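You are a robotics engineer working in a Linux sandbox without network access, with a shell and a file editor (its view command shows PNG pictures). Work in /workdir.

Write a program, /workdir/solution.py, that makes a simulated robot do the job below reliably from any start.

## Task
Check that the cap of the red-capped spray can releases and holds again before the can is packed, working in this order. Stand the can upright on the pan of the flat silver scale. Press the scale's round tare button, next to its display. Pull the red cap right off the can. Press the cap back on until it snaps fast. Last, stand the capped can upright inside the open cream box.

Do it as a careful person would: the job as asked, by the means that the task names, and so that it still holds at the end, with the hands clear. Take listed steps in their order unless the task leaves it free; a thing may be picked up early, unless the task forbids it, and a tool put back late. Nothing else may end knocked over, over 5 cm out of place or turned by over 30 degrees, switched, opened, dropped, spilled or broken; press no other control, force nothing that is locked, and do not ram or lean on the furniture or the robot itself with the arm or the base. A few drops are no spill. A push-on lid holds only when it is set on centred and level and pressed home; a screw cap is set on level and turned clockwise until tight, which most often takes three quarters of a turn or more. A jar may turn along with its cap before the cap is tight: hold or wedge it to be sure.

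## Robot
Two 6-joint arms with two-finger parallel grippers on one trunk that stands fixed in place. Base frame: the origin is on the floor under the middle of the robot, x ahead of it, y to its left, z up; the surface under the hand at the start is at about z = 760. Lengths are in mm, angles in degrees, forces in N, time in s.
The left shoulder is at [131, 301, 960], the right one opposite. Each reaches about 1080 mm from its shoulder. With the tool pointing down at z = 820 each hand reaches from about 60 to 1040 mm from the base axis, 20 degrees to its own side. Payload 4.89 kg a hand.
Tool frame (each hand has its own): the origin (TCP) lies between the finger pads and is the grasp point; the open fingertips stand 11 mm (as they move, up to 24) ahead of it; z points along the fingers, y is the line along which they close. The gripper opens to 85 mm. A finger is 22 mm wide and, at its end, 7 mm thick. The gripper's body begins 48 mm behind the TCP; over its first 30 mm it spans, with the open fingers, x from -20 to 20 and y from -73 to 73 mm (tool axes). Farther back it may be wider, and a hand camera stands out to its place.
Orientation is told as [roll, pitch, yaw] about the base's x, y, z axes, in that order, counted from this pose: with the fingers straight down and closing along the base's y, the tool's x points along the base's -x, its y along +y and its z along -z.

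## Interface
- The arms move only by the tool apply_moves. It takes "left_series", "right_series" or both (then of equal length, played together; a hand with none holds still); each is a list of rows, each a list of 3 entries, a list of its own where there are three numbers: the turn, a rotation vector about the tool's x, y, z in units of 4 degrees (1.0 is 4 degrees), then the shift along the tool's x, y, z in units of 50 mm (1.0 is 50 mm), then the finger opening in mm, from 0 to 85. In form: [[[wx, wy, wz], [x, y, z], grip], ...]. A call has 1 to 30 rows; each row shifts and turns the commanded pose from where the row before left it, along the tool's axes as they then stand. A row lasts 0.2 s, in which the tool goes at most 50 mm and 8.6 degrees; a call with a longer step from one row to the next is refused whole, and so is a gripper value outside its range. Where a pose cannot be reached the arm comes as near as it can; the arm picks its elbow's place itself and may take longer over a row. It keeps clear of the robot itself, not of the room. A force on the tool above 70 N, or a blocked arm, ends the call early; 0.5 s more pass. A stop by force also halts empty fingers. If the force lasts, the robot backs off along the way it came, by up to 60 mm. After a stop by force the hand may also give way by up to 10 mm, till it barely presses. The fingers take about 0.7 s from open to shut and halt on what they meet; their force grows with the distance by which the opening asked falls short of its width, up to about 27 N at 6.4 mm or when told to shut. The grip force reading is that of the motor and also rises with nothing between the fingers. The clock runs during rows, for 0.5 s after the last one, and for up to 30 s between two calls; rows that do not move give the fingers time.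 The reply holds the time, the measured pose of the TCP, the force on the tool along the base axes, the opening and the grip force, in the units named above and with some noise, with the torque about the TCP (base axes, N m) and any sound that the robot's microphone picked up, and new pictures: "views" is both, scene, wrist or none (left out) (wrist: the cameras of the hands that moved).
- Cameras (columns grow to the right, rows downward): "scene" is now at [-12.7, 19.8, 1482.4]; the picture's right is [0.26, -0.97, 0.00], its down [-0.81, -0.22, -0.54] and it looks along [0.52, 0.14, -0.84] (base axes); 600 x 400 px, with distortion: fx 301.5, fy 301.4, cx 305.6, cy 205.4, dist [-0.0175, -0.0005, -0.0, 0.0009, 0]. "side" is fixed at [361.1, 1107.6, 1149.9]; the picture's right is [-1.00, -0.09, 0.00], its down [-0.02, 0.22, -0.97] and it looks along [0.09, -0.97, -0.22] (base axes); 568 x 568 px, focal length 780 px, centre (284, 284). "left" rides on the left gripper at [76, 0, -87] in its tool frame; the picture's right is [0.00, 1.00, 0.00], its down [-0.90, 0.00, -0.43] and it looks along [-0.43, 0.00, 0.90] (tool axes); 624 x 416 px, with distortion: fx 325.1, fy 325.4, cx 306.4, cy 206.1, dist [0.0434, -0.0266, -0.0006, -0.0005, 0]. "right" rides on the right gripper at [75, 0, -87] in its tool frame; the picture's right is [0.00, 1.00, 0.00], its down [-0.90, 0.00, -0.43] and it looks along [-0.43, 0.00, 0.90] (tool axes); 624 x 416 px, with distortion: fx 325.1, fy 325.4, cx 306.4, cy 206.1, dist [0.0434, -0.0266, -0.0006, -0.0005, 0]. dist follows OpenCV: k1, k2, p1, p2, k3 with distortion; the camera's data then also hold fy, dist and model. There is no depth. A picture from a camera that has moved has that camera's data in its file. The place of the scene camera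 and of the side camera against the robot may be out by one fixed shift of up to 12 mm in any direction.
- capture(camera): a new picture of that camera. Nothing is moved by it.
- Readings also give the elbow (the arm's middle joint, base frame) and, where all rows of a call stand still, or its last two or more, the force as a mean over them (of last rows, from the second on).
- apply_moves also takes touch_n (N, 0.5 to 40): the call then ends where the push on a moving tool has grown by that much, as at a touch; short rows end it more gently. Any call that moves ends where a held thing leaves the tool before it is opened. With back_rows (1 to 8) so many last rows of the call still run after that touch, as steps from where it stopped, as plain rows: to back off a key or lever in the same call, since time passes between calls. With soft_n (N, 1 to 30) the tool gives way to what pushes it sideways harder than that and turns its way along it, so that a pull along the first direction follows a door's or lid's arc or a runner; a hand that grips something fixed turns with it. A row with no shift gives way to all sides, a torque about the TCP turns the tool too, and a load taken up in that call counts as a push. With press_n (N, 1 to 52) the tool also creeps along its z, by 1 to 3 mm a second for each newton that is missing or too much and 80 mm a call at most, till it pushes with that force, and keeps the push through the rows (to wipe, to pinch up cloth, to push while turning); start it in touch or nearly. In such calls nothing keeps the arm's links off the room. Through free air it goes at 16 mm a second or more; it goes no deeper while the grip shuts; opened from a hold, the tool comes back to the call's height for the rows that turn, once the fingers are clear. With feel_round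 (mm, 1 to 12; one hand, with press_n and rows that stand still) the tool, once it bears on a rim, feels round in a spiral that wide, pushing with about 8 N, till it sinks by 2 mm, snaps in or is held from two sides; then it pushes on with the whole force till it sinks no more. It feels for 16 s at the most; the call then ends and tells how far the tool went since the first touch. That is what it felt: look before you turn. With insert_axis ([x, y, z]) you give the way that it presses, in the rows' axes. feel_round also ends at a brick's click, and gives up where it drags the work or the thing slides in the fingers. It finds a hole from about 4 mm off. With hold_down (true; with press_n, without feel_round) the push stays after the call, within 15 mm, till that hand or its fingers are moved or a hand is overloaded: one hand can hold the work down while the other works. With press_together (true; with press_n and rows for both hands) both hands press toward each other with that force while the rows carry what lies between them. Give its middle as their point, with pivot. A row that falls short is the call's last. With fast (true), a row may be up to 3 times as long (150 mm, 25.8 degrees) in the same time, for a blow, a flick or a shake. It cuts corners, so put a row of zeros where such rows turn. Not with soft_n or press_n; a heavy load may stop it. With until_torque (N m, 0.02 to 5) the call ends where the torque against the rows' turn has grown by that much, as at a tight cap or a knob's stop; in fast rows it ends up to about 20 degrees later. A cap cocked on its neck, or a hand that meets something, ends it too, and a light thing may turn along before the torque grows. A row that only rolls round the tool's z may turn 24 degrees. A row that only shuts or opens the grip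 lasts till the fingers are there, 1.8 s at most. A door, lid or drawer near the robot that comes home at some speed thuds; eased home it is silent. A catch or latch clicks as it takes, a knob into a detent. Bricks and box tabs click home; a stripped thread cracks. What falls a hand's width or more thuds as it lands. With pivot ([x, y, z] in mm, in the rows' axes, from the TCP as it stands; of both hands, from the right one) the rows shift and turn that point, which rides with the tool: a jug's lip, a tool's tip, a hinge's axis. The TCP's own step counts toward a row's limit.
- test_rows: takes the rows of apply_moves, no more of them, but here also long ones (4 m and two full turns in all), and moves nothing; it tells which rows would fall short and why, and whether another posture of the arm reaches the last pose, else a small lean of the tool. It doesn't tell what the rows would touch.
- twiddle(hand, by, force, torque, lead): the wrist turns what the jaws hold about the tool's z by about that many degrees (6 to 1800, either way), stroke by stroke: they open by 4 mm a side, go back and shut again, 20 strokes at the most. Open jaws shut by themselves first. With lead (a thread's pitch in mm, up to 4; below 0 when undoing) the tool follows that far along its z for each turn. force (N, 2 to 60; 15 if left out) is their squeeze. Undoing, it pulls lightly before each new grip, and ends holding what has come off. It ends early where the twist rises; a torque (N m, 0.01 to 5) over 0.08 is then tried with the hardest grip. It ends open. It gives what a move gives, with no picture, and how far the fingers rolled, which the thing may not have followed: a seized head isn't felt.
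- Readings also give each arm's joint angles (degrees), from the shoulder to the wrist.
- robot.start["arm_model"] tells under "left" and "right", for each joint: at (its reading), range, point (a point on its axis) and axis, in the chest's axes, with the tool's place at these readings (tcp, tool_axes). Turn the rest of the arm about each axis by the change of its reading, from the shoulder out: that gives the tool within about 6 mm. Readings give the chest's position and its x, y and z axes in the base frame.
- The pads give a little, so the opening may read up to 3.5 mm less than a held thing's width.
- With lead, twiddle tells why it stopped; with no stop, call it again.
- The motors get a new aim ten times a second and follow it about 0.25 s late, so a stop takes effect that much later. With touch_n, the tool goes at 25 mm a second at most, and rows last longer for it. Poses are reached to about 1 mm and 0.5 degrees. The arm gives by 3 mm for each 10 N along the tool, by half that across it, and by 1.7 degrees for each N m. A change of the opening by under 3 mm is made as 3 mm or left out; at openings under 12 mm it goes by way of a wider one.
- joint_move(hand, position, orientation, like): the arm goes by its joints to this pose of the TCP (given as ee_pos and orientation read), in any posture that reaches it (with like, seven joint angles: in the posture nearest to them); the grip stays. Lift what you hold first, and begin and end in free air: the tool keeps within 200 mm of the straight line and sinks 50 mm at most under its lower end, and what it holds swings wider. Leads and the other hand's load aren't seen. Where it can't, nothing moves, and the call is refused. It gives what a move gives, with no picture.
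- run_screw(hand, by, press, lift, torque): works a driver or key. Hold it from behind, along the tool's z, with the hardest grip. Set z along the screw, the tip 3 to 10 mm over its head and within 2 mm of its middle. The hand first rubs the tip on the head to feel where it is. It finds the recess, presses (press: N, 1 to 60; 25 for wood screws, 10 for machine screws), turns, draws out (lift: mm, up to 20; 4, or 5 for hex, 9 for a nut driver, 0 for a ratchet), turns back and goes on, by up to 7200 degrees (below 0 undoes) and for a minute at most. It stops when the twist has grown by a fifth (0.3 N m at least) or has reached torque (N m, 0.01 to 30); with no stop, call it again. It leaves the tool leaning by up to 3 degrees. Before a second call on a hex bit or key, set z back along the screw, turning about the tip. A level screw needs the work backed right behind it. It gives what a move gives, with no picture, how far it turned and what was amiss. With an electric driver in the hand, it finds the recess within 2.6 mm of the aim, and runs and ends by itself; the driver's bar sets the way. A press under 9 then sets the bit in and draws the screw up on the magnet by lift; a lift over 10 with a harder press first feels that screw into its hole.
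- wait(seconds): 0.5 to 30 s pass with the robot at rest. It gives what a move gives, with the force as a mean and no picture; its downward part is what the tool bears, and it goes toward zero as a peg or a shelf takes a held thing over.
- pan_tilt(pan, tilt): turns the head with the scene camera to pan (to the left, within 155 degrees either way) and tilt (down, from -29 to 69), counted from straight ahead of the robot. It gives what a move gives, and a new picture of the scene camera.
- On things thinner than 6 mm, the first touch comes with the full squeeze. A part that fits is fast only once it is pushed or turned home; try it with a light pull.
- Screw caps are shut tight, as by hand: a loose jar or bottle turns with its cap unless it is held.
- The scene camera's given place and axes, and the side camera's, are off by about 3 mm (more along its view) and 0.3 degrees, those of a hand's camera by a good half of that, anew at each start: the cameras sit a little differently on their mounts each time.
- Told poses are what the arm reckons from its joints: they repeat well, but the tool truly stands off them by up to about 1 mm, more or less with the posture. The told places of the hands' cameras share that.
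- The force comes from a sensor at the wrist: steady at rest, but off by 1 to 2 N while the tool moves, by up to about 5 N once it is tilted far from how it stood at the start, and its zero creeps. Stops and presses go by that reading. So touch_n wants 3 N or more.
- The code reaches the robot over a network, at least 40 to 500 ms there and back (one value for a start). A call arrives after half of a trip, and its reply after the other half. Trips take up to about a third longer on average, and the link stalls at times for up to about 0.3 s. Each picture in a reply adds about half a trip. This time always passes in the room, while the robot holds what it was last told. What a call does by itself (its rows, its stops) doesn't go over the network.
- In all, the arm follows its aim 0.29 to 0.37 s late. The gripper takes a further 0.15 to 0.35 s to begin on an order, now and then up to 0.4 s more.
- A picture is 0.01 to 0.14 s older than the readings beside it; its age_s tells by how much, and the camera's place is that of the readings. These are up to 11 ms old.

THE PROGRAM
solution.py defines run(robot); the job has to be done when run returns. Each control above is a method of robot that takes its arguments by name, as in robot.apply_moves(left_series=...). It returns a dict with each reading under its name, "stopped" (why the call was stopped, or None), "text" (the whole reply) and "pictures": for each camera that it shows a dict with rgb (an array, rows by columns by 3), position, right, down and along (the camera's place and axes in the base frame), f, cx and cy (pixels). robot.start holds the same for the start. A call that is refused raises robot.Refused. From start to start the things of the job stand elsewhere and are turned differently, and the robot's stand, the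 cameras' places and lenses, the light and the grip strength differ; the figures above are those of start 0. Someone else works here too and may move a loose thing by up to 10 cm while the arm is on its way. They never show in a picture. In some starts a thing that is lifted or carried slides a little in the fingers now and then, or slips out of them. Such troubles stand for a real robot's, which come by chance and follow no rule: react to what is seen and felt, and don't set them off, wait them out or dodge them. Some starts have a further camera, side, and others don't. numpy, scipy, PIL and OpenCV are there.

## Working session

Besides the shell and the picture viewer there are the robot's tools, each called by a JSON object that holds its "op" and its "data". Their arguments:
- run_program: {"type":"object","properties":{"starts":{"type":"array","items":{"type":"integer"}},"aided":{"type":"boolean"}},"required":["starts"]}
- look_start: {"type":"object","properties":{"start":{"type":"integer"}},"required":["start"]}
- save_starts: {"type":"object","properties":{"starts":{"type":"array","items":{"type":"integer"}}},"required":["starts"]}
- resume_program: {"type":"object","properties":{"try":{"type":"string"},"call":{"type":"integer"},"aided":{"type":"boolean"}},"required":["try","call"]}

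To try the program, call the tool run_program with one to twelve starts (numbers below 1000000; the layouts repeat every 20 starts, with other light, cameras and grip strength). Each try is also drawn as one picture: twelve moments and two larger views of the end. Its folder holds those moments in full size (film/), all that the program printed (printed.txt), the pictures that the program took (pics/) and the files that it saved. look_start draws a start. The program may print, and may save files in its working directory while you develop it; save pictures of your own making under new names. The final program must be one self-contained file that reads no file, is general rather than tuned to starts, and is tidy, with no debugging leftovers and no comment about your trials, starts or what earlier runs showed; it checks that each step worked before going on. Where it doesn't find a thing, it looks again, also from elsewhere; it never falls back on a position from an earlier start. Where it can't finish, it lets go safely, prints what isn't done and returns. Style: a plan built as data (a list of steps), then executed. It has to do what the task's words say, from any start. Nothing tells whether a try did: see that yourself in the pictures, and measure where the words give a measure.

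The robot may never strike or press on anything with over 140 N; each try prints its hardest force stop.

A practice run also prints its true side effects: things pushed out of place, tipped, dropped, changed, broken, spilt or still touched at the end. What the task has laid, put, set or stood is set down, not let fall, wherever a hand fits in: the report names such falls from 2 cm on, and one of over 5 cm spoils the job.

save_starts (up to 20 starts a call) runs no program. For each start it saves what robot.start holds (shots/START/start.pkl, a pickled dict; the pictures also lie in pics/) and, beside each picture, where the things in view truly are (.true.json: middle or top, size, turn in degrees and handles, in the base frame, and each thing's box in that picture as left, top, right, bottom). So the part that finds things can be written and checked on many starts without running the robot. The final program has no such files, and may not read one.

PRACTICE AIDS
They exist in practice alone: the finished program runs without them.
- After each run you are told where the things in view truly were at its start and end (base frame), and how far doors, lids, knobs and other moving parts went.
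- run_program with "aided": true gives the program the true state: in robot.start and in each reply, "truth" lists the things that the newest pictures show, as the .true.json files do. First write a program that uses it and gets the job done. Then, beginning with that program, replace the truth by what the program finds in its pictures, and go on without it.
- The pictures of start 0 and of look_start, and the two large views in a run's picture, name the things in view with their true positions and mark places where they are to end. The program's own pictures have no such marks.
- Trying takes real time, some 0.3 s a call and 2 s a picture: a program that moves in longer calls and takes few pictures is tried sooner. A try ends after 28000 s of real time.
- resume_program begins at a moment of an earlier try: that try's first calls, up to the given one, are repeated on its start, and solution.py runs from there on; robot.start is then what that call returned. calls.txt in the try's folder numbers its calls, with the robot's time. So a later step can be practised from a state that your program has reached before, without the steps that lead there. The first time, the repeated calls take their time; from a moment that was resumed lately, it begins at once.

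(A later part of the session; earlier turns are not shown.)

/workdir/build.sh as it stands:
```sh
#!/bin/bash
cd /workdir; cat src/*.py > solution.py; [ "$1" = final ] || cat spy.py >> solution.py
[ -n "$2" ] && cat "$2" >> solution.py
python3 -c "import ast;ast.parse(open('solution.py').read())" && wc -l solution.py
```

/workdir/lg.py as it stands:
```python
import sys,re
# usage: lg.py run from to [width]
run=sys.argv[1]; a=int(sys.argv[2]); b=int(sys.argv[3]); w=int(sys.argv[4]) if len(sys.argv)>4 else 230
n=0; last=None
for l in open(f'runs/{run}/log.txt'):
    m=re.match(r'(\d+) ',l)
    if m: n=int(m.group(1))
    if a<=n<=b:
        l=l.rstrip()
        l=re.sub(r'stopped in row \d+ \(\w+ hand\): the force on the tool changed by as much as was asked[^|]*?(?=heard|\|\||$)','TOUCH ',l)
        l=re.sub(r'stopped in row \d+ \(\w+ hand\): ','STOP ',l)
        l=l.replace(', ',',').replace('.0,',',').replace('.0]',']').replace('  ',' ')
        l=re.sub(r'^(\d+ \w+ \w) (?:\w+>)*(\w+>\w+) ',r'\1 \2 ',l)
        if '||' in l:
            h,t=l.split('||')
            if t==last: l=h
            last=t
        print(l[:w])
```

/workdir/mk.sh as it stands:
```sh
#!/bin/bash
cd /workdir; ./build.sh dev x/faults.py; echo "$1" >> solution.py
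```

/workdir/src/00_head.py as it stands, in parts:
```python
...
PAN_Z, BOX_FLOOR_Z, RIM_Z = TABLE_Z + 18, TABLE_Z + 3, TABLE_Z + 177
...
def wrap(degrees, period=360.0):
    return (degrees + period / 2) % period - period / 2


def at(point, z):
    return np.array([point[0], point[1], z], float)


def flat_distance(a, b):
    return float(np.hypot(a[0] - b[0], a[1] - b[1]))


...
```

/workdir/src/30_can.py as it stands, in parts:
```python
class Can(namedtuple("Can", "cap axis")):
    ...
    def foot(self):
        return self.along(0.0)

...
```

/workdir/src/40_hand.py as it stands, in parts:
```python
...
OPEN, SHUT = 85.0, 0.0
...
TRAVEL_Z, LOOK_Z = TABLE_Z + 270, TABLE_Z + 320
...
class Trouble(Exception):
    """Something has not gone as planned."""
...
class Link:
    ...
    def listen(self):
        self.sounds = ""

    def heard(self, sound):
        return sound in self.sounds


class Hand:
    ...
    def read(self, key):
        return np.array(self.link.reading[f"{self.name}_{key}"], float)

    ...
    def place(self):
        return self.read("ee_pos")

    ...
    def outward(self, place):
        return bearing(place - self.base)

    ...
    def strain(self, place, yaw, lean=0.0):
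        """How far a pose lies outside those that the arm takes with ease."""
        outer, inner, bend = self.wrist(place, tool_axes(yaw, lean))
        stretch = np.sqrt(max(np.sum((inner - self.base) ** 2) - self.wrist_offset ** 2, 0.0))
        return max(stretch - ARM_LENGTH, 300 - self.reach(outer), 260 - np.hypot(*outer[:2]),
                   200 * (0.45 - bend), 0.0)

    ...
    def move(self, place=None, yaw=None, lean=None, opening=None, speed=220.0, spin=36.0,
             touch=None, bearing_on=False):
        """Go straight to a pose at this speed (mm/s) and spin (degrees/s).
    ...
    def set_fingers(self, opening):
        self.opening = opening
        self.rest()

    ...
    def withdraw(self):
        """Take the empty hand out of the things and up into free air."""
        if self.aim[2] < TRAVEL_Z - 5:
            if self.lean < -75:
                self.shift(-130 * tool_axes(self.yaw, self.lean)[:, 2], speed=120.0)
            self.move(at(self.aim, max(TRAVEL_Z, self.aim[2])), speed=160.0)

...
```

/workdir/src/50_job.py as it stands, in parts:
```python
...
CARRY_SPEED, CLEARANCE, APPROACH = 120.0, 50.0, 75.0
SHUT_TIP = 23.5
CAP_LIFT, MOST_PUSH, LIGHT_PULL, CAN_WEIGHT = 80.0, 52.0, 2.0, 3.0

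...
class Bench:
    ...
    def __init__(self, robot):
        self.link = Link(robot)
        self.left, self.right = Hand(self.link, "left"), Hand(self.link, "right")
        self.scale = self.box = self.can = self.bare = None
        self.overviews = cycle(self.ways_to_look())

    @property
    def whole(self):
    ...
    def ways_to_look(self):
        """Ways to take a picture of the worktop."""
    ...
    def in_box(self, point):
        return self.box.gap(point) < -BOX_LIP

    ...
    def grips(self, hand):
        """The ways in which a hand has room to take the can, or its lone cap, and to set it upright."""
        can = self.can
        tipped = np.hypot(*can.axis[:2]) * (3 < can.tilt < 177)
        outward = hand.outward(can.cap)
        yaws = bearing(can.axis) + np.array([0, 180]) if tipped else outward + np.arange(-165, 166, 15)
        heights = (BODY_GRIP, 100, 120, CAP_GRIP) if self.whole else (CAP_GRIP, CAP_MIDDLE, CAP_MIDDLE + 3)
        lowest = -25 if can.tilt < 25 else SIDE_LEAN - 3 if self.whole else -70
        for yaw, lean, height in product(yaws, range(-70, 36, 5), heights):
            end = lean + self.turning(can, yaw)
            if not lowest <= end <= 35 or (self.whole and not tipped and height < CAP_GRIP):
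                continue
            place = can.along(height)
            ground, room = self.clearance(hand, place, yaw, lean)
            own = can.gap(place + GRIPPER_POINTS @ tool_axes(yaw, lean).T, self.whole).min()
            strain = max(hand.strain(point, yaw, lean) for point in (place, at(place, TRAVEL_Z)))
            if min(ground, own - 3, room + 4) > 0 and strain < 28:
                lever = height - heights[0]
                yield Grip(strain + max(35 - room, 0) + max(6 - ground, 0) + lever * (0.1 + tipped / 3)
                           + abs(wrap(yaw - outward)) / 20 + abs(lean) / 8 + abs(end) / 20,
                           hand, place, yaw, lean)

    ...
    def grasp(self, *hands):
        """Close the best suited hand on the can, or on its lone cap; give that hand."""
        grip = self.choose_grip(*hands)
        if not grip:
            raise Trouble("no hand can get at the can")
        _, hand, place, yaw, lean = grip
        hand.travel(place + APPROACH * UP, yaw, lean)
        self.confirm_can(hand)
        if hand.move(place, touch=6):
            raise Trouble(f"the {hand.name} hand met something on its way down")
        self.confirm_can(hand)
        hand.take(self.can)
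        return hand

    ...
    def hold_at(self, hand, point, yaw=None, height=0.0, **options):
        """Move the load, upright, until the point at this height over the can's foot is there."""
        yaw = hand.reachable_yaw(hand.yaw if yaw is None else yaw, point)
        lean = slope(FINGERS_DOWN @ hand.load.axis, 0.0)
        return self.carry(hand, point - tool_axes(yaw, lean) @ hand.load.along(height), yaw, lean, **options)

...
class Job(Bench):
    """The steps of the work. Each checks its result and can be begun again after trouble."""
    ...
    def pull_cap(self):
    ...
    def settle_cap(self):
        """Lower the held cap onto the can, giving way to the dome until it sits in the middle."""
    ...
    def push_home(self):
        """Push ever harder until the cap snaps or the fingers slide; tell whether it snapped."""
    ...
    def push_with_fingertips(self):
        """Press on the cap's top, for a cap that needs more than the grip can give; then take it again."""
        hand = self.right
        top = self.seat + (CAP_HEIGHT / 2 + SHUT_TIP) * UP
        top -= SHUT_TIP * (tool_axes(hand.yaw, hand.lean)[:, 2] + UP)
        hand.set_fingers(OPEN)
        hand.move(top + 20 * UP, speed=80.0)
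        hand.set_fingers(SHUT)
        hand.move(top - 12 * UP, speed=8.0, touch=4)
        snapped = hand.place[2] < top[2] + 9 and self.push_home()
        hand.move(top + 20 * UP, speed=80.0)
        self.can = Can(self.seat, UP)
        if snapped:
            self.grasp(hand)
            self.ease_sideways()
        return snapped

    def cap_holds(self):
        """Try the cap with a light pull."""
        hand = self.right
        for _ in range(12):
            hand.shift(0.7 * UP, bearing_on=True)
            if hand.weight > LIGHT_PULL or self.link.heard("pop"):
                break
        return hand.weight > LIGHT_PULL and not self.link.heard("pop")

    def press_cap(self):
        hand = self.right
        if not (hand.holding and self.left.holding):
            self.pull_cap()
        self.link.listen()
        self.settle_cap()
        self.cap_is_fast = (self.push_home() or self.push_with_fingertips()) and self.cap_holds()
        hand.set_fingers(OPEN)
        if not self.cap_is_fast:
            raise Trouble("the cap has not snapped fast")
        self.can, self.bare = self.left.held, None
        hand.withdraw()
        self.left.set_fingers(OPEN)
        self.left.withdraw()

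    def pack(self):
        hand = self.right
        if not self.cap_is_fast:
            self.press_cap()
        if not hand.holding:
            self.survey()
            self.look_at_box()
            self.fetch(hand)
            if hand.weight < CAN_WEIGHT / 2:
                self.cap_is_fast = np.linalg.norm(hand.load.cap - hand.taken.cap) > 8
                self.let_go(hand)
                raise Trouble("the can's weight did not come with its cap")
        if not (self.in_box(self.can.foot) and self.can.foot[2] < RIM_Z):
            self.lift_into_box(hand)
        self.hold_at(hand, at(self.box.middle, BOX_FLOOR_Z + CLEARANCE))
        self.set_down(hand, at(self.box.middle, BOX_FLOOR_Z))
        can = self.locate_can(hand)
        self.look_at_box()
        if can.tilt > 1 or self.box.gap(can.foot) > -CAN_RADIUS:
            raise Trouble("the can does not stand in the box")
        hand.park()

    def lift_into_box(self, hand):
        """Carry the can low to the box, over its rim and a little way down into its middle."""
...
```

```bash
cd /workdir && python3 - <<'EOF'
p='src/50_job.py'; s=open(p).read()
# no separate pull test: lifting the can by its cap is that test
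old=s[s.index("    def cap_holds(self):"):s.index("    def pack(self):")]
new='''    def press_cap(self):
        hand = self.right
        if not (hand.holding and self.left.holding):
            self.pull_cap()
        self.link.listen()
        self.settle_cap()
        snapped = self.push_home() or self.push_with_fingertips()
        hand.set_fingers(OPEN)
        hand.withdraw()
        if not snapped or self.link.heard("pop"):
            raise Trouble("the cap has not snapped fast")
        self.can, self.bare, self.cap_is_fast = self.left.held, None, True
        self.left.set_fingers(OPEN)
        self.left.withdraw()

'''
s=s.replace(old,new)
old=s[s.index("        snapped = hand.place[2] < top[2] + 9"):s.index("    def press_cap(self):")]
new='''        snapped = hand.place[2] < top[2] + 9 and self.push_home()
        hand.withdraw()
        return snapped

'''
s=s.replace(old,new)
s=s.replace("Press on the cap's top, for a cap that needs more than the grip can give; then take it again.","Press on the cap's top, for a cap that needs more than the grip can give.")
s=s.replace("CAP_LIFT, MOST_PUSH, LIGHT_PULL, CAN_WEIGHT = 80.0, 52.0, 2.0, 3.0","CAP_LIFT, MOST_PUSH, CAN_WEIGHT = 80.0, 52.0, 3.0")
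# grips: reach at the seat, and remember balked ones
s=s.replace('''            strain = max(hand.strain(point, yaw, lean) for point in (place, at(place, TRAVEL_Z)))
''','''            strain = max(hand.strain(point, yaw, lean) for point in (place, at(place, TRAVEL_Z)))
            if not self.whole and can.tilt < 3:
                strain += hand.strain(at(self.bare.cap, TRAVEL_Z), hand.outward(self.bare.cap), lean)
            room -= 10 * sum(abs(wrap(yaw - balked.yaw, 180)) < 20 for balked in self.balked
                             if flat_distance(balked.place, place) < 15)
''')
s=s.replace('''        if hand.move(place, touch=6):
            raise Trouble(f"the {hand.name} hand met something on its way down")''','''        if hand.move(place, touch=6):
            self.balked.append(grip)
            raise Trouble(f"the {hand.name} hand met something on its way down")''')
s=s.replace('''        self.overviews = cycle(self.ways_to_look())
''','''        self.overviews = cycle(self.ways_to_look())
        self.balked = []
''')
s=s.replace('''        if not (self.in_box(self.can.foot) and self.can.foot[2] < RIM_Z):
            self.lift_into_box(hand)
''','''        self.lift_into_box(hand)
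''')
open(p,'w').write(s)
EOF
cat > x/packonly.py <<'EOF'

_init = Job.__init__
def _init2(self, robot):
    _init(self, robot); self.cap_is_fast = True
    self.right.opening = SHUT
Job.__init__ = _init2
PLAN = [PLAN[0], PLAN[-1]]
EOF
./build.sh dev x/packonly.py
```

```text
1479 solution.py
```

{"op": "resume_program", "data": {"try": "runs/016_start7", "call": 164, "aided": true}}

```text
start 7: the program ran to its end; ended at 434 s after 46 calls; force stops 0; side effects: lubricant was dropped, not set down; penetrating oil can was let fall 20 cm into its place; picture: runs/017_start7/film.png
truly, at the start (base frame, mm): penetrating oil can middle [429.0, -51.0, 841.0], turned -145.0 degrees; kitchen scale pan top [518.0, 270.0, 778.0], turned -90.0 degrees; kitchen scale tare button middle [414.0, 215.0, 779.0], slid to -0.0 (shut 0.0, open 2.0); A-marked box top [523.0, -299.0, 763.0], turned 83.0 degrees; A-marked box rear latch middle [540.0, -160.0, 911.0], turned to 165.0 degrees (shut 0.0, open 165.0); grey latch tongue middle [542.0, -150.0, 904.0], turned to 0.0 degrees (shut 0.0, open 20.0); A-marked box middle [523.0, -299.0, 848.0], turned 83.0 degrees; lid middle [429.0, -51.0, 913.0], turned -145.0 degrees; grey latch tongue middle [504.0, -448.0, 904.0], turned to 0.0 degrees (shut 0.0, open 20.0); kitchen scale middle [500.0, 270.0, 769.0], turned -90.0 degrees; loading pin middle [840.0, 270.0, 855.0], turned -70.0 degrees
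truly, at the end (base frame, mm): penetrating oil can middle [518.0, -295.0, 844.0], turned 37.0 degrees; kitchen scale pan top [518.0, 270.0, 778.0], turned -90.0 degrees; kitchen scale tare button middle [414.0, 215.0, 779.0], slid to -0.0 (shut 0.0, open 2.0); A-marked box top [518.0, -298.0, 763.0], turned 84.0 degrees; A-marked box front latch middle [503.0, -438.0, 911.0], turned to 165.0 degrees (shut 0.0, open 165.0); grey latch tongue middle [502.0, -448.0, 904.0], turned to 0.0 degrees (shut 0.0, open 20.0); lid middle [518.0, -295.0, 916.0], turned 43.0 degrees; A-marked box middle [518.0, -298.0, 848.0], turned 84.0 degrees
truly, parts that move: kitchen scale tare button slides from 0 (shut) to 2 (open) mm: -0 at the start, -0 to 1.5 on the way, -0 at the end; A-marked box rear latch turns from 0 (shut) to 165 (open) degrees: 165 at the start, 165 to 165 on the way, 165 at the end; grey latch tongue turns from 0 (shut) to 20 (open) degrees: 0 at the start, 0 to 0 on the way, 0 at the end; grey latch tongue turns from 0 (shut) to 20 (open) degrees: 0 at the start, 0 to 0 on the way, 0 at the end; grey latch tongue turns from 0 (shut) to 20 (open) degrees: 0 at the start, 0 to 0 on the way, 0 at the end; grey strap end turns from 0 (shut) to 33 (open) degrees: -0 at the start, -0 to -0 on the way, -0 at the end; grey latch tongue turns from 0 (shut) to 20 (open) degrees: 0 at the start, 0 to 0 on the way, 0 at the end; grey latch tongue turns from 0 (shut) to 20 (open) degrees: 0 at the start, 0 to 0 on the way, 0 at the end
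Done: the capped can stands in the box.
```

```bash
cd /workdir && python3 - <<'EOF'
p='src/50_job.py'; s=open(p).read()
s=s.replace('''        self.lift_into_box(hand)
        self.hold_at(hand, at(self.box.middle, BOX_FLOOR_Z + CLEARANCE))''','''        if not (self.in_box(self.can.foot) and self.can.foot[2] < RIM_Z):
            self.lift_into_box(hand)
        self.hold_at(hand, at(self.box.middle, BOX_FLOOR_Z + CLEARANCE))''')
open(p,'w').write(s)
EOF
./mk.sh 'FAULTS=("low","cap","near"); CAP_OFF=(0,20)'
```

```text
1505 solution.py
```

{"op": "run_program", "data": {"starts": [4,8,9,10,11], "aided": true}}

```text
start 4: the program ran to its end; ended at 554 s after 291 calls; force stops 0; side effects: none; picture: runs/018_start4/film.png
truly, at the start (base frame, mm): penetrating oil can middle [330.0, 68.0, 841.0], turned 92.0 degrees; kitchen scale pan top [568.0, 320.0, 778.0], turned -90.0 degrees; kitchen scale tare button middle [464.0, 265.0, 779.0], slid to -0.0 (shut 0.0, open 2.0); A-marked box top [523.0, -148.0, 763.0], turned -85.0 degrees; A-marked box front latch middle [510.0, -8.0, 911.0], turned to 165.0 degrees (shut 0.0, open 165.0); grey latch tongue middle [509.0, 2.0, 904.0], turned to 0.0 degrees (shut 0.0, open 20.0); lid middle [330.0, 68.0, 913.0], turned 92.0 degrees; kitchen scale middle [550.0, 320.0, 769.0], turned -90.0 degrees; A-marked box middle [523.0, -148.0, 848.0], turned -85.0 degrees; A-marked box rear latch middle [536.0, -288.0, 911.0], turned to 165.0 degrees (shut 0.0, open 165.0); grey latch tongue middle [537.0, -298.0, 904.0], turned to 0.0 degrees (shut 0.0, open 20.0); loading pin middle [890.0, 320.0, 855.0], turned -70.0 degrees
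truly, at the end (base frame, mm): penetrating oil can middle [520.0, -148.0, 844.0], turned 114.0 degrees; kitchen scale pan top [568.0, 320.0, 778.0], turned -90.0 degrees; kitchen scale tare button middle [464.0, 265.0, 779.0], slid to -0.0 (shut 0.0, open 2.0); grey latch tongue middle [537.0, -298.0, 904.0], turned to 0.0 degrees (shut 0.0, open 20.0); A-marked box rear latch middle [536.0, -288.0, 911.0], turned to 165.0 degrees (shut 0.0, open 165.0)
truly, parts that move: kitchen scale tare button slides from 0 (shut) to 2 (open) mm: -0 at the start, -0 to 1.5 on the way, -0 at the end; A-marked box front latch turns from 0 (shut) to 165 (open) degrees: 165 at the start, 165 to 165 on the way, 165 at the end; grey latch tongue turns from 0 (shut) to 20 (open) degrees: 0 at the start, 0 to 0 on the way, 0 at the end; A-marked box rear latch turns from 0 (shut) to 165 (open) degrees: 165 at the start, 165 to 165 on the way, 165 at the end; grey latch tongue turns from 0 (shut) to 20 (open) degrees: 0 at the start, 0 to 0 on the way, 0 at the end; grey latch tongue turns from 0 (shut) to 20 (open) degrees: 0 at the start, 0 to 0 on the way, 0 at the end; grey strap end turns from 0 (shut) to 33 (open) degrees: -0 at the start, -0 to -0 on the way, -0 at the end
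stand the can on the scale's pan: dropped on purpose
press the cap back on: dropped on purpose
press the cap back on: the right hand cannot look there
press the cap back on: the right hand met something on its way down
stand the can in the box: dropped on purpose
Done: the capped can stands in the box.

start 8: the program ran to its end; ended at 434 s after 209 calls; force stops 0; side effects: none; picture: runs/018_start8/film.png
truly, at the start (base frame, mm): penetrating oil can middle [296.0, 56.0, 841.0], turned 12.0 degrees; kitchen scale pan top [518.0, 220.0, 778.0], turned -90.0 degrees; kitchen scale tare button middle [414.0, 165.0, 779.0], slid to -0.0 (shut 0.0, open 2.0); A-marked box top [596.0, -349.0, 763.0], turned 99.0 degrees; A-marked box rear latch middle [574.0, -210.0, 911.0], turned to 165.0 degrees (shut 0.0, open 165.0); grey latch tongue middle [572.0, -201.0, 904.0], turned to 0.0 degrees (shut 0.0, open 20.0); kitchen scale middle [500.0, 220.0, 769.0], turned -90.0 degrees; lid middle [296.0, 56.0, 913.0], turned 12.0 degrees; A-marked box middle [596.0, -349.0, 848.0], turned 99.0 degrees; loading pin middle [840.0, 220.0, 855.0], turned -70.0 degrees; A-marked box front latch middle [618.0, -488.0, 911.0], turned to 165.0 degrees (shut 0.0, open 165.0); grey latch tongue middle [620.0, -497.0, 904.0], turned to 0.0 degrees (shut 0.0, open 20.0)
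truly, at the end (base frame, mm): penetrating oil can middle [603.0, -350.0, 844.0], turned 140.0 degrees; kitchen scale pan top [518.0, 220.0, 778.0], turned -90.0 degrees; kitchen scale tare button middle [414.0, 165.0, 779.0], slid to -0.0 (shut 0.0, open 2.0); A-marked box front latch middle [618.0, -489.0, 911.0], turned to 165.0 degrees (shut 0.0, open 165.0); grey latch tongue middle [619.0, -499.0, 904.0], turned to 0.0 degrees (shut 0.0, open 20.0); lid middle [603.0, -350.0, 916.0], turned 81.0 degrees; A-marked box middle [597.0, -350.0, 848.0], turned 99.0 degrees; A-marked box rear latch middle [576.0, -211.0, 911.0], turned to 165.0 degrees (shut 0.0, open 165.0)
truly, parts that move: kitchen scale tare button slides from 0 (shut) to 2 (open) mm: -0 at the start, -0 to 1.5 on the way, -0 at the end; A-marked box rear latch turns from 0 (shut) to 165 (open) degrees: 165 at the start, 165 to 165 on the way, 165 at the end; grey latch tongue turns from 0 (shut) to 20 (open) degrees: 0 at the start, 0 to 0 on the way, 0 at the end; A-marked box front latch turns from 0 (shut) to 165 (open) degrees: 165 at the start, 165 to 165 on the way, 165 at the end; grey latch tongue turns from 0 (shut) to 20 (open) degrees: 0 at the start, 0 to 0 on the way, 0 at the end; grey latch tongue turns from 0 (shut) to 20 (open) degrees: 0 at the start, 0 to 0 on the way, 0 at the end; grey strap end turns from 0 (shut) to 33 (open) degrees: -0 at the start, -0 to -0 on the way, -0 at the end; A-marked box lid handle slides from 0 (shut) to 22 (open) mm: -0 at the start, -0 to -0 on the way, -0 at the end
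stand the can on the scale's pan: dropped on purpose
press the cap back on: dropped on purpose
stand the can in the box: dropped on purpose
Done: the capped can stands in the box.

start 9: the program ran to its end; ended at 614 s after 273 calls; force stops 0; side effects: none; picture: runs/018_start9/film.png
truly, at the start (base frame, mm): penetrating oil can middle [461.0, 63.0, 841.0], turned 117.0 degrees; kitchen scale pan top [518.0, 220.0, 778.0], turned -90.0 degrees; kitchen scale tare button middle [414.0, 165.0, 779.0], slid to -0.0 (shut 0.0, open 2.0); A-marked box top [545.0, -404.0, 763.0], turned -90.0 degrees; A-marked box front latch middle [544.0, -263.0, 911.0], turned to 165.0 degrees (shut 0.0, open 165.0); grey latch tongue middle [544.0, -254.0, 904.0], turned to 0.0 degrees (shut 0.0, open 20.0); lid middle [461.0, 63.0, 913.0], turned 117.0 degrees; A-marked box middle [545.0, -404.0, 848.0], turned -90.0 degrees; kitchen scale middle [500.0, 220.0, 769.0], turned -90.0 degrees; loading pin middle [840.0, 220.0, 855.0], turned -70.0 degrees; grey strap end middle [877.0, -206.0, 771.0], turned to -0.0 degrees (shut 0.0, open 33.0); A-marked box lid handle middle [912.0, -226.0, 771.0], slid to -0.0 (shut 0.0, open 22.0); A-marked box lid middle [912.0, -226.0, 768.0], turned -30.0 degrees
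truly, at the end (base frame, mm): penetrating oil can middle [543.0, -402.0, 844.0], turned -39.0 degrees; kitchen scale pan top [518.0, 220.0, 778.0], turned -90.0 degrees; kitchen scale tare button middle [414.0, 165.0, 779.0], slid to -0.0 (shut 0.0, open 2.0); A-marked box rear latch middle [545.0, -546.0, 911.0], turned to 165.0 degrees (shut 0.0, open 165.0); grey latch tongue middle [545.0, -555.0, 904.0], turned to 0.0 degrees (shut 0.0, open 20.0); lid middle [543.0, -402.0, 916.0], turned -87.0 degrees; A-marked box middle [545.0, -405.0, 848.0], turned -90.0 degrees; A-marked box front latch middle [545.0, -264.0, 911.0], turned to 165.0 degrees (shut 0.0, open 165.0); grey latch tongue middle [545.0, -255.0, 904.0], turned to 0.0 degrees (shut 0.0, open 20.0)
truly, parts that move: kitchen scale tare button slides from 0 (shut) to 2 (open) mm: -0 at the start, -0 to 1.1 on the way, -0 at the end; A-marked box front latch turns from 0 (shut) to 165 (open) degrees: 165 at the start, 165 to 165 on the way, 165 at the end; grey latch tongue turns from 0 (shut) to 20 (open) degrees: 0 at the start, 0 to 0 on the way, 0 at the end; grey strap end turns from 0 (shut) to 33 (open) degrees: -0 at the start, -0 to -0 on the way, -0 at the end; A-marked box lid handle slides from 0 (shut) to 22 (open) mm: -0 at the start, -0 to -0 on the way, -0 at the end; A-marked box rear latch turns from 0 (shut) to 165 (open) degrees: 165 at the start, 165 to 165 on the way, 165 at the end; grey latch tongue turns from 0 (shut) to 20 (open) degrees: 0 at the start, 0 to 0 on the way, 0 at the end; grey latch tongue turns from 0 (shut) to 20 (open) degrees: 0 at the start, 0 to 0 on the way, 0 at the end
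stand the can on the scale's pan: dropped on purpose
press the cap back on: dropped on purpose
stand the can in the box: dropped on purpose
Done: the capped can stands in the box.

start 10: the program ran to its end; ended at 1097 s after 493 calls; force stops 0; side effects: none; picture: runs/018_start10/film.png
truly, at the start (base frame, mm): penetrating oil can middle [239.0, -156.0, 841.0], turned -86.0 degrees; kitchen scale pan top [518.0, 220.0, 778.0], turned -90.0 degrees; kitchen scale tare button middle [414.0, 165.0, 779.0], slid to -0.0 (shut 0.0, open 2.0); A-marked box top [563.0, -287.0, 763.0], turned 162.0 degrees; A-marked box front latch middle [697.0, -331.0, 911.0], turned to 165.0 degrees (shut 0.0, open 165.0); grey latch tongue middle [706.0, -334.0, 904.0], turned to 0.0 degrees (shut 0.0, open 20.0); A-marked box middle [563.0, -287.0, 848.0], turned 162.0 degrees; A-marked box rear latch middle [429.0, -243.0, 911.0], turned to 165.0 degrees (shut 0.0, open 165.0); kitchen scale middle [500.0, 220.0, 769.0], turned -90.0 degrees; grey latch tongue middle [420.0, -240.0, 904.0], turned to 0.0 degrees (shut 0.0, open 20.0); collar grip middle [846.0, -512.0, 802.0], turned to -0.0 degrees (shut 0.0, open 40.0); collar grip middle [831.0, -483.0, 775.0], turned to -0.0 degrees (shut 0.0, open 40.0); spring collar middle [826.0, -520.0, 791.0], turned 163.0 degrees; loading pin middle [840.0, 220.0, 855.0], turned -70.0 degrees; spring collar middle [827.0, -507.0, 771.0], turned -134.0 degrees; collar grip middle [810.0, -601.0, 775.0], turned to -0.0 degrees (shut 0.0, open 40.0)
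truly, at the end (base frame, mm): penetrating oil can middle [563.0, -287.0, 844.0], turned 87.0 degrees; kitchen scale pan top [518.0, 220.0, 778.0], turned -90.0 degrees; kitchen scale tare button middle [414.0, 165.0, 779.0], slid to -0.0 (shut 0.0, open 2.0); lid middle [563.0, -287.0, 916.0], turned 76.0 degrees; A-marked box rear latch middle [429.0, -244.0, 911.0], turned to 165.0 degrees (shut 0.0, open 165.0); grey latch tongue middle [420.0, -241.0, 904.0], turned to 0.0 degrees (shut 0.0, open 20.0); A-marked box front latch middle [696.0, -330.0, 911.0], turned to 165.0 degrees (shut 0.0, open 165.0); A-marked box middle [563.0, -287.0, 848.0], turned 162.0 degrees; grey latch tongue middle [706.0, -333.0, 904.0], turned to 0.0 degrees (shut 0.0, open 20.0)
truly, parts that move: kitchen scale tare button slides from 0 (shut) to 2 (open) mm: -0 at the start, -0 to 1.5 on the way, -0 at the end; A-marked box front latch turns from 0 (shut) to 165 (open) degrees: 165 at the start, 165 to 165 on the way, 165 at the end; grey latch tongue turns from 0 (shut) to 20 (open) degrees: 0 at the start, 0 to 0 on the way, 0 at the end; A-marked box rear latch turns from 0 (shut) to 165 (open) degrees: 165 at the start, 165 to 165 on the way, 165 at the end; grey latch tongue turns from 0 (shut) to 20 (open) degrees: 0 at the start, 0 to 0 on the way, 0 at the end; collar grip turns from 0 (shut) to 40 (open) degrees: -0 at the start, -0 to -0 on the way, -0 at the end; collar grip turns from 0 (shut) to 40 (open) degrees: -0 at the start, -0 to -0 on the way, -0 at the end; collar grip turns from 0 (shut) to 40 (open) degrees: -0 at the start, -0 to -0 on the way, -0 at the end
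stand the can on the scale's pan: dropped on purpose
press the cap back on: dropped on purpose
press the cap back on: the cap has not snapped fast
press the cap back on: the cap has not snapped fast
press the cap back on: the cap has not snapped fast
stand the can in the box: dropped on purpose
Done: the capped can stands in the box.

start 11: the program ran to its end; ended at 409 s after 211 calls; force stops 0; side effects: none; picture: runs/018_start11/film.png
truly, at the start (base frame, mm): penetrating oil can middle [463.0, -53.0, 841.0], turned -39.0 degrees; kitchen scale pan top [518.0, 320.0, 778.0], turned -90.0 degrees; kitchen scale tare button middle [414.0, 265.0, 779.0], slid to -0.0 (shut 0.0, open 2.0); A-marked box top [502.0, -351.0, 763.0], turned 147.0 degrees; A-marked box front latch middle [620.0, -427.0, 911.0], turned to 165.0 degrees (shut 0.0, open 165.0); grey latch tongue middle [628.0, -433.0, 904.0], turned to 0.0 degrees (shut 0.0, open 20.0); A-marked box rear latch middle [384.0, -275.0, 911.0], turned to 165.0 degrees (shut 0.0, open 165.0); A-marked box middle [502.0, -351.0, 848.0], turned 147.0 degrees; grey latch tongue middle [376.0, -270.0, 904.0], turned to 0.0 degrees (shut 0.0, open 20.0); lid middle [463.0, -53.0, 913.0], turned -39.0 degrees; kitchen scale middle [500.0, 320.0, 769.0], turned -90.0 degrees; collar grip middle [846.0, -412.0, 802.0], turned to -0.0 degrees (shut 0.0, open 40.0); collar grip middle [831.0, -383.0, 775.0], turned to -0.0 degrees (shut 0.0, open 40.0); spring collar middle [826.0, -420.0, 791.0], turned 163.0 degrees; spring collar middle [827.0, -407.0, 771.0], turned -134.0 degrees
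truly, at the end (base frame, mm): penetrating oil can middle [503.0, -354.0, 844.0], turned 57.0 degrees; kitchen scale pan top [518.0, 320.0, 778.0], turned -90.0 degrees; kitchen scale tare button middle [414.0, 265.0, 779.0], slid to -0.0 (shut 0.0, open 2.0); lid middle [503.0, -354.0, 916.0], turned 100.0 degrees; A-marked box front latch middle [620.0, -427.0, 911.0], turned to 165.0 degrees (shut 0.0, open 165.0); grey latch tongue middle [628.0, -433.0, 904.0], turned to 0.0 degrees (shut 0.0, open 20.0); A-marked box rear latch middle [384.0, -275.0, 911.0], turned to 165.0 degrees (shut 0.0, open 165.0); A-marked box middle [502.0, -351.0, 848.0], turned 147.0 degrees; grey latch tongue middle [376.0, -270.0, 904.0], turned to 0.0 degrees (shut 0.0, open 20.0); kitchen scale middle [500.0, 320.0, 769.0], turned -90.0 degrees
truly, parts that move: kitchen scale tare button slides from 0 (shut) to 2 (open) mm: -0 at the start, -0 to 1.3 on the way, -0 at the end; A-marked box front latch turns from 0 (shut) to 165 (open) degrees: 165 at the start, 165 to 165 on the way, 165 at the end; grey latch tongue turns from 0 (shut) to 20 (open) degrees: 0 at the start, 0 to 0 on the way, 0 at the end; A-marked box rear latch turns from 0 (shut) to 165 (open) degrees: 165 at the start, 165 to 165 on the way, 165 at the end; grey latch tongue turns from 0 (shut) to 20 (open) degrees: 0 at the start, 0 to 0 on the way, 0 at the end; collar grip turns from 0 (shut) to 40 (open) degrees: -0 at the start, -0 to -0 on the way, -0 at the end; collar grip turns from 0 (shut) to 40 (open) degrees: -0 at the start, -0 to -0 on the way, -0 at the end; grey strap end turns from 0 (shut) to 33 (open) degrees: -0 at the start, -0 to -0 on the way, -0 at the end
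stand the can on the scale's pan: dropped on purpose
press the cap back on: dropped on purpose
stand the can in the box: dropped on purpose
Done: the capped can stands in the box.
```

```bash
cd /workdir; grep -n '^!!' runs/018_start10/log.txt; python3 ev.py 018 | cut -c1-420; n=$(grep -B1 -m1 "has not snapped" runs/018_start10/log.txt | head -1 | cut -d' ' -f1); python3 lg.py 018_start10 $((n-46)) $((n+1)) 185 | grep -v "test\|park\|look_at\|hold_body"
```

```text
31:!! FAULT low [238.0, -156.0, 968.0] 137 28
37:!! stand the can on the scale's pan: dropped on purpose
165:!! FAULT cap [514.0, 223.0, 1011.0] 55 0
170:!! press the cap back on: dropped on purpose
274:!! press the cap back on: the cap has not snapped fast
354:!! press the cap back on: the cap has not snapped fast
436:!! press the cap back on: the cap has not snapped fast
532:!! FAULT near [546.0, -66.0, 968.0] -115 32
538:!! stand the can in the box: dropped on purpose
594:!! Done: the capped can stands in the box.
018_start10 calls 493 OK boxes  [20] FAULT low [238.0, -156.0, 968.0] 137 28; [25] stand the can on the scale's pan: dropped on purpose; [126] FAULT cap [514.0, 223.0, 1011.0] 55 0; [130] press the cap back on: dropped on purpose; [197] r gap 57.8->65.3; [221] press the cap back on: the cap has not snapped fast; [293] press the cap back on: the cap has not snapped fast; [367] press the cap back on: the cap has not sn
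018_start11 calls 211 OK boxes  [20] FAULT low [463.0, -53.0, 968.0] 84 32; [24] stand the can on the scale's pan: dropped on purpose; [86] FAULT cap [529.0, 318.0, 1011.0] 58 10; [90] press the cap back on: dropped on purpose; [166] FAULT near [511.0, -112.0, 968.0] -52 34; [170] stand the can in the box: dropped on purpose
018_start4 calls 291 OK boxes  [20] FAULT low [330.0, 66.0, 968.0] 38 31; [24] stand the can on the scale's pan: dropped on purpose; [88] FAULT cap [566.0, 323.0, 1011.0] 56 15; [92] press the cap back on: dropped on purpose; [99] press the cap back on: the right hand cannot look there; [167] press the cap back on: the right hand met something on its way down; [211] r gap 60.4->65.7; [246] FAULT near [550.0, 97.0, 96
018_start8 calls 209 OK boxes {'[596.0, -349.0]', '[597.0, -350.0]'} [20] FAULT low [296.0, 56.0, 968.0] 29 26; [24] stand the can on the scale's pan: dropped on purpose; [87] FAULT cap [511.0, 223.0, 1011.0] 54 0; [91] press the cap back on: dropped on purpose; [163] FAULT near [565.0, -106.0, 968.0] -46 25; [167] stand the can in the box: dropped on purpose
018_start9 calls 273 OK boxes {'[545.0, -405.0]', '[545.0, -404.0]'} [20] FAULT low [463.0, 63.0, 968.0] -48 28; [24] stand the can on the scale's pan: dropped on purpose; [88] FAULT cap [527.0, 235.0, 1011.0] 54 2; [92] press the cap back on: dropped on purpose; [194] r gap 58.9->65.7; [228] FAULT near [536.0, -158.0, 969.0] -56 33; [232] stand the can in the box: dropped on purpose
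177 appl l take>set_fingers t431 [517.3,223.9,860] [0.5,85,75.6] F [-1.9,-0.6,-1.4] g 65.3 43.5 || can [520,235,859] 0 lid [645,35,783] 0 box [563,-287] 162.0
178 appl l take>picture t432 [517.3,223.9,860] [0.4,85,75.5] F [-1.6,-0.5,-1.6] g 65.3 43.4 
   = refine_can xy Can[517.4,224.1,756.3] ax[0,-0,1] [[0,0]]
180 appl r grasp>travel t440 [647.2,36.1,1028.6] [0.1,0.3,37.7] F [0,0.1,-0.6] g 84.8 0.0 
181 appl r grasp>travel t442 [646.9,36.1,861.9] [0.1,-0.1,38.1] F [0.3,1,-0.2] g 84.8 0.1 
182 appl r confirm_can>picture t443 [646.8,36.1,861.8] [0.1,-0.2,38.1] F [0.4,1.3,-0.4] g 84.8 0.0 
   = refine_can xy Can[645.2,35.5,783] ax[0,0,1] [[0.97,0]]
183 appl r take_cap>grasp t447 [646.4,35.9,785.6] [0.1,-0.2,38.1] F [0.3,1,0.2] g 84.8 0.1 
184 appl r confirm_can>picture t449 [646.3,36,785.9] [0.1,-0.2,38.1] F [-0.1,1.2,0.1] g 84.8 0.1 
   = refine_can xy Can[645.4,35.8,783] ax[0,0,1] [[0.94,0]]
185 appl r take>set_fingers t451 [646.7,36.1,787.1] [0,-0.1,38] F [-0.6,0.8,3] g 57.8 41.3 || can [520,235,859] 0 lid [646,35,783] 0 box [563,-287] 162.0
186 appl r take>picture t453 [646.7,36.1,787.1] [0,-0.1,38] F [-0.8,0.9,3.5] g 57.8 40.7 
   = refine_can xy Can[646.4,35.9,782.8] ax[-0,-0,1] [[0.91,0]]
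187 appl r press_cap>pull_cap t455 [646.2,36,789.5] [0,-0.1,37.9] F [0.5,1.1,-0.6] g 57.8 41.4 || can [520,235,859] 0 lid [646,35,785] 0 box [563,-287] 162.0
188 appl r press_cap>pull_cap t456 [646.1,35.8,792.6] [0,-0.1,37.9] F [-0.1,0.4,-0.8] g 57.8 40.6 || can [520,235,859] 0 lid [646,35,789] 0 box [563,-287] 162.0
189 appl r press_cap>pull_cap t458 [646,35.6,796.7] [-0.1,-1.5,38] F [-0.4,1.2,-1] g 57.8 40.5 || can [520,235,859] 0 lid [646,35,793] 1 box [563,-287] 162.0
190 appl r press_cap>pull_cap t460 [646.4,35.9,799.9] [-0.5,1.4,37.9] F [-0.2,0.6,-0.8] g 57.8 40.3 || can [520,235,859] 0 lid [646,35,796] 2 box [563,-287] 162.0
191 appl r press_cap>pull_cap t466 [646.6,35.4,1010.9] [0.3,1.3,38] F [0.3,1.3,-0.9] g 57.8 40.6 || can [520,235,859] 0 lid [646,34,1007] 1 box [563,-287] 162.0
192 appl l pull_cap>picture t467 [517.3,223.9,860] [0.5,85,75.6] F [-0.9,0.2,-1.2] g 65.3 43.4 
193 appl r settle_cap>hold_at t472 [518.2,225.4,1014.9] [-0.1,0.1,54.4] F [0.5,1.1,-1.5] g 57.8 40.3 || can [520,235,859] 0 lid [518,224,1011] 0 box [563,-287] 162.0
194 appl r press_cap>settle_cap t473 [518.3,225.2,1015] [-0.1,0.1,54.4] F [0.5,1.3,-1.4] g 57.8 40.4 || can [520,235,859] 0 lid [519,224,1011] 0 box [563,-287] 162.0
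195 appl r settle_cap>hold_at t475 [517,224.6,980.7] [0.1,-0.3,54.9] F [-0.4,1.1,-0.5] g 57.8 40.9 || can [520,235,859] 0 lid [517,223,977] 0 box [563,-287] 162.0
196 appl r check_load>picture t476 [517,224.6,980.8] [0.1,-0.3,54.9] F [-0.2,1.4,-0.6] g 57.8 40.5 
   = refine_can xy Can[516.8,224.3,977.1] ax[-0,-0,1] [[0.9,0]]
197 appl r settle_cap>hold_at t478 [517,224.7,948.7] [-0.1,0.1,54.5] F [0,0.9,-1] g 65.3 43.6 || can [520,235,859] 0 lid [517,223,946] 0 box [563,-287] 162.0
198 appl r settle_cap>hold_at t480 [517.1,225.2,947] [0,0,54.5] F [0.4,2.3,-0.3] g 65.3 43.6 TOUCH || can [520,234,859] 0 lid [517,224,945] 0 box [563,-287] 162.0
199 appl r press_cap>settle_cap t482 [517.4,225.8,946.1] [0,-0.2,54.5] F [0.2,2.8,2.1] g 65.3 43.5 || can [520,235,859] 0 lid [518,224,944] 0 box [563,-287] 162.0
200 appl r press_cap>settle_cap t484 [517.6,226.3,945.3] [0,-0.2,54.5] F [0.5,2.5,2.4] g 65.3 43.9 || can [520,234,859] 0 lid [518,225,943] 0 box [563,-287] 162.0
201 appl r press_cap>push_home t485 [517.8,227,943.4] [0.1,-0.5,54.5] F [0.9,4.8,5.3] g 65.3 43.9 || can [520,234,859] 0 lid [518,226,941] 1 box [563,-287] 162.0
202 appl r press_cap>push_home t487 [517.8,227.5,941.9] [0.2,-0.7,54.5] F [1.2,6.5,6.9] g 65.3 44.2 || can [520,234,859] 0 lid [518,226,940] 1 box [563,-287] 162.0
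203 appl r press_cap>push_home t489 [518.1,228.1,939.5] [0.2,-0.9,54.5] F [1.7,7.4,8.4] g 65.3 43.7 || can [520,234,859] 0 lid [518,227,937] 3 box [563,-287] 162.0
204 appl r press_cap>push_home t490 [518,228.2,937.5] [0.3,-1.1,54.5] F [2.4,8.4,9.7] g 65.3 43.3 || can [520,234,859] 0 lid [518,226,935] 5 box [563,-287] 162.0
205 appl r press_cap>push_home t492 [518.5,228.7,937.6] [0.1,-0.2,54.5] F [0.6,5.2,1.5] g 65.3 44.2 || can [520,234,859] 0 lid [518,227,935] 4 box [563,-287] 162.0
206 appl r push_with_fingertips>set_fingers t495 [518.3,229.1,937.7] [0.2,-0.3,54.5] F [0.2,0.7,-0.5] g 84.8 0.1 || can [520,235,859] 0 lid [518,228,932] 6 box [563,-287] 162.0
207 appl r press_cap>push_with_fingertips t496 [517.9,223.3,997.1] [0,0.2,54.5] F [0.3,1,-0.6] g 84.8 0.1 
208 appl r push_with_fingertips>set_fingers t498 [517.8,223.4,997.1] [0,0.2,54.5] F [0.4,0.6,-0.5] g 0.0 35.2 
209 appl r press_cap>push_with_fingertips t502 [516.5,223.8,980.4] [0,0.2,54.5] F [0.2,0.5,0.1] g 0.0 35.1 TOUCH 
210 appl r push_with_fingertips>push_home t504 [516.5,223.8,980.2] [0,0,54.5] F [-0.3,0.2,5.1] g 0.0 33.6 
211 appl r push_with_fingertips>push_home t505 [516.5,223.8,979.9] [0,-0.1,54.5] F [-0.9,-0.1,9.8] g 0.0 33.3 
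212 appl r push_with_fingertips>push_home t507 [516.7,223.9,979.6] [-0.1,-0.4,54.5] F [-1.9,-2.2,15.8] g 0.0 33.9 || can [520,235,859] 0 lid [518,229,932] 6 box [563,-287] 162.0
213 appl r push_with_fingertips>push_home t508 [517.1,224,979.5] [-0.1,-0.5,54.5] F [-1.7,-2.7,19.4] g 0.0 34.4 
214 appl r push_with_fingertips>push_home t510 [516.6,224.1,979.4] [-0.1,-0.9,54.5] F [-1.8,-0.9,24.7] g 0.0 33.8 
215 appl r push_with_fingertips>push_home t511 [516.6,224.2,979.3] [-0.1,-1.1,54.6] F [-2.4,-1.2,30.3] g 0.0 34.3 
216 appl r push_with_fingertips>push_home t513 [516.7,224.3,979.2] [-0.1,-1.2,54.6] F [-3,-2.8,35.5] g 0.0 34.0 || can [521,235,859] 0 lid [518,229,932] 6 box [563,-287] 162.0
217 appl r push_with_fingertips>push_home t514 [517.1,224.5,979.1] [-0.1,-1.5,54.6] F [-3.6,-3.5,40.7] g 0.0 33.9 
218 appl r push_with_fingertips>push_home t516 [517,224.6,979] [-0.3,-1.7,54.5] F [-3.2,-5.4,45.7] g 0.0 33.8 
219 appl r push_with_fingertips>push_home t517 [517.2,224.6,980.2] [0,0.2,54.5] F [0.1,-1.1,2.1] g 0.0 33.9 || can [520,235,859] 0 lid [518,229,932] 6 box [563,-287] 162.0
220 appl r push_with_fingertips>withdraw t518 [516.6,224.7,1028.8] [0,0.2,54.5] F [0.5,0.4,-0.8] g 0.0 35.4 
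221 appl r press_cap>set_fingers t521 [516.5,224.8,1028.7] [0,0.2,54.5] F [0.4,0.6,-0.8] g 85.1 0.1 
!! press the cap back on: the cap has not snapped fast
222 wait r regroup t524 [516.5,224.8,1028.7] [0,0.2,54.5] F [0.4,0.4,-0.8] g 85.1 0.2 
```

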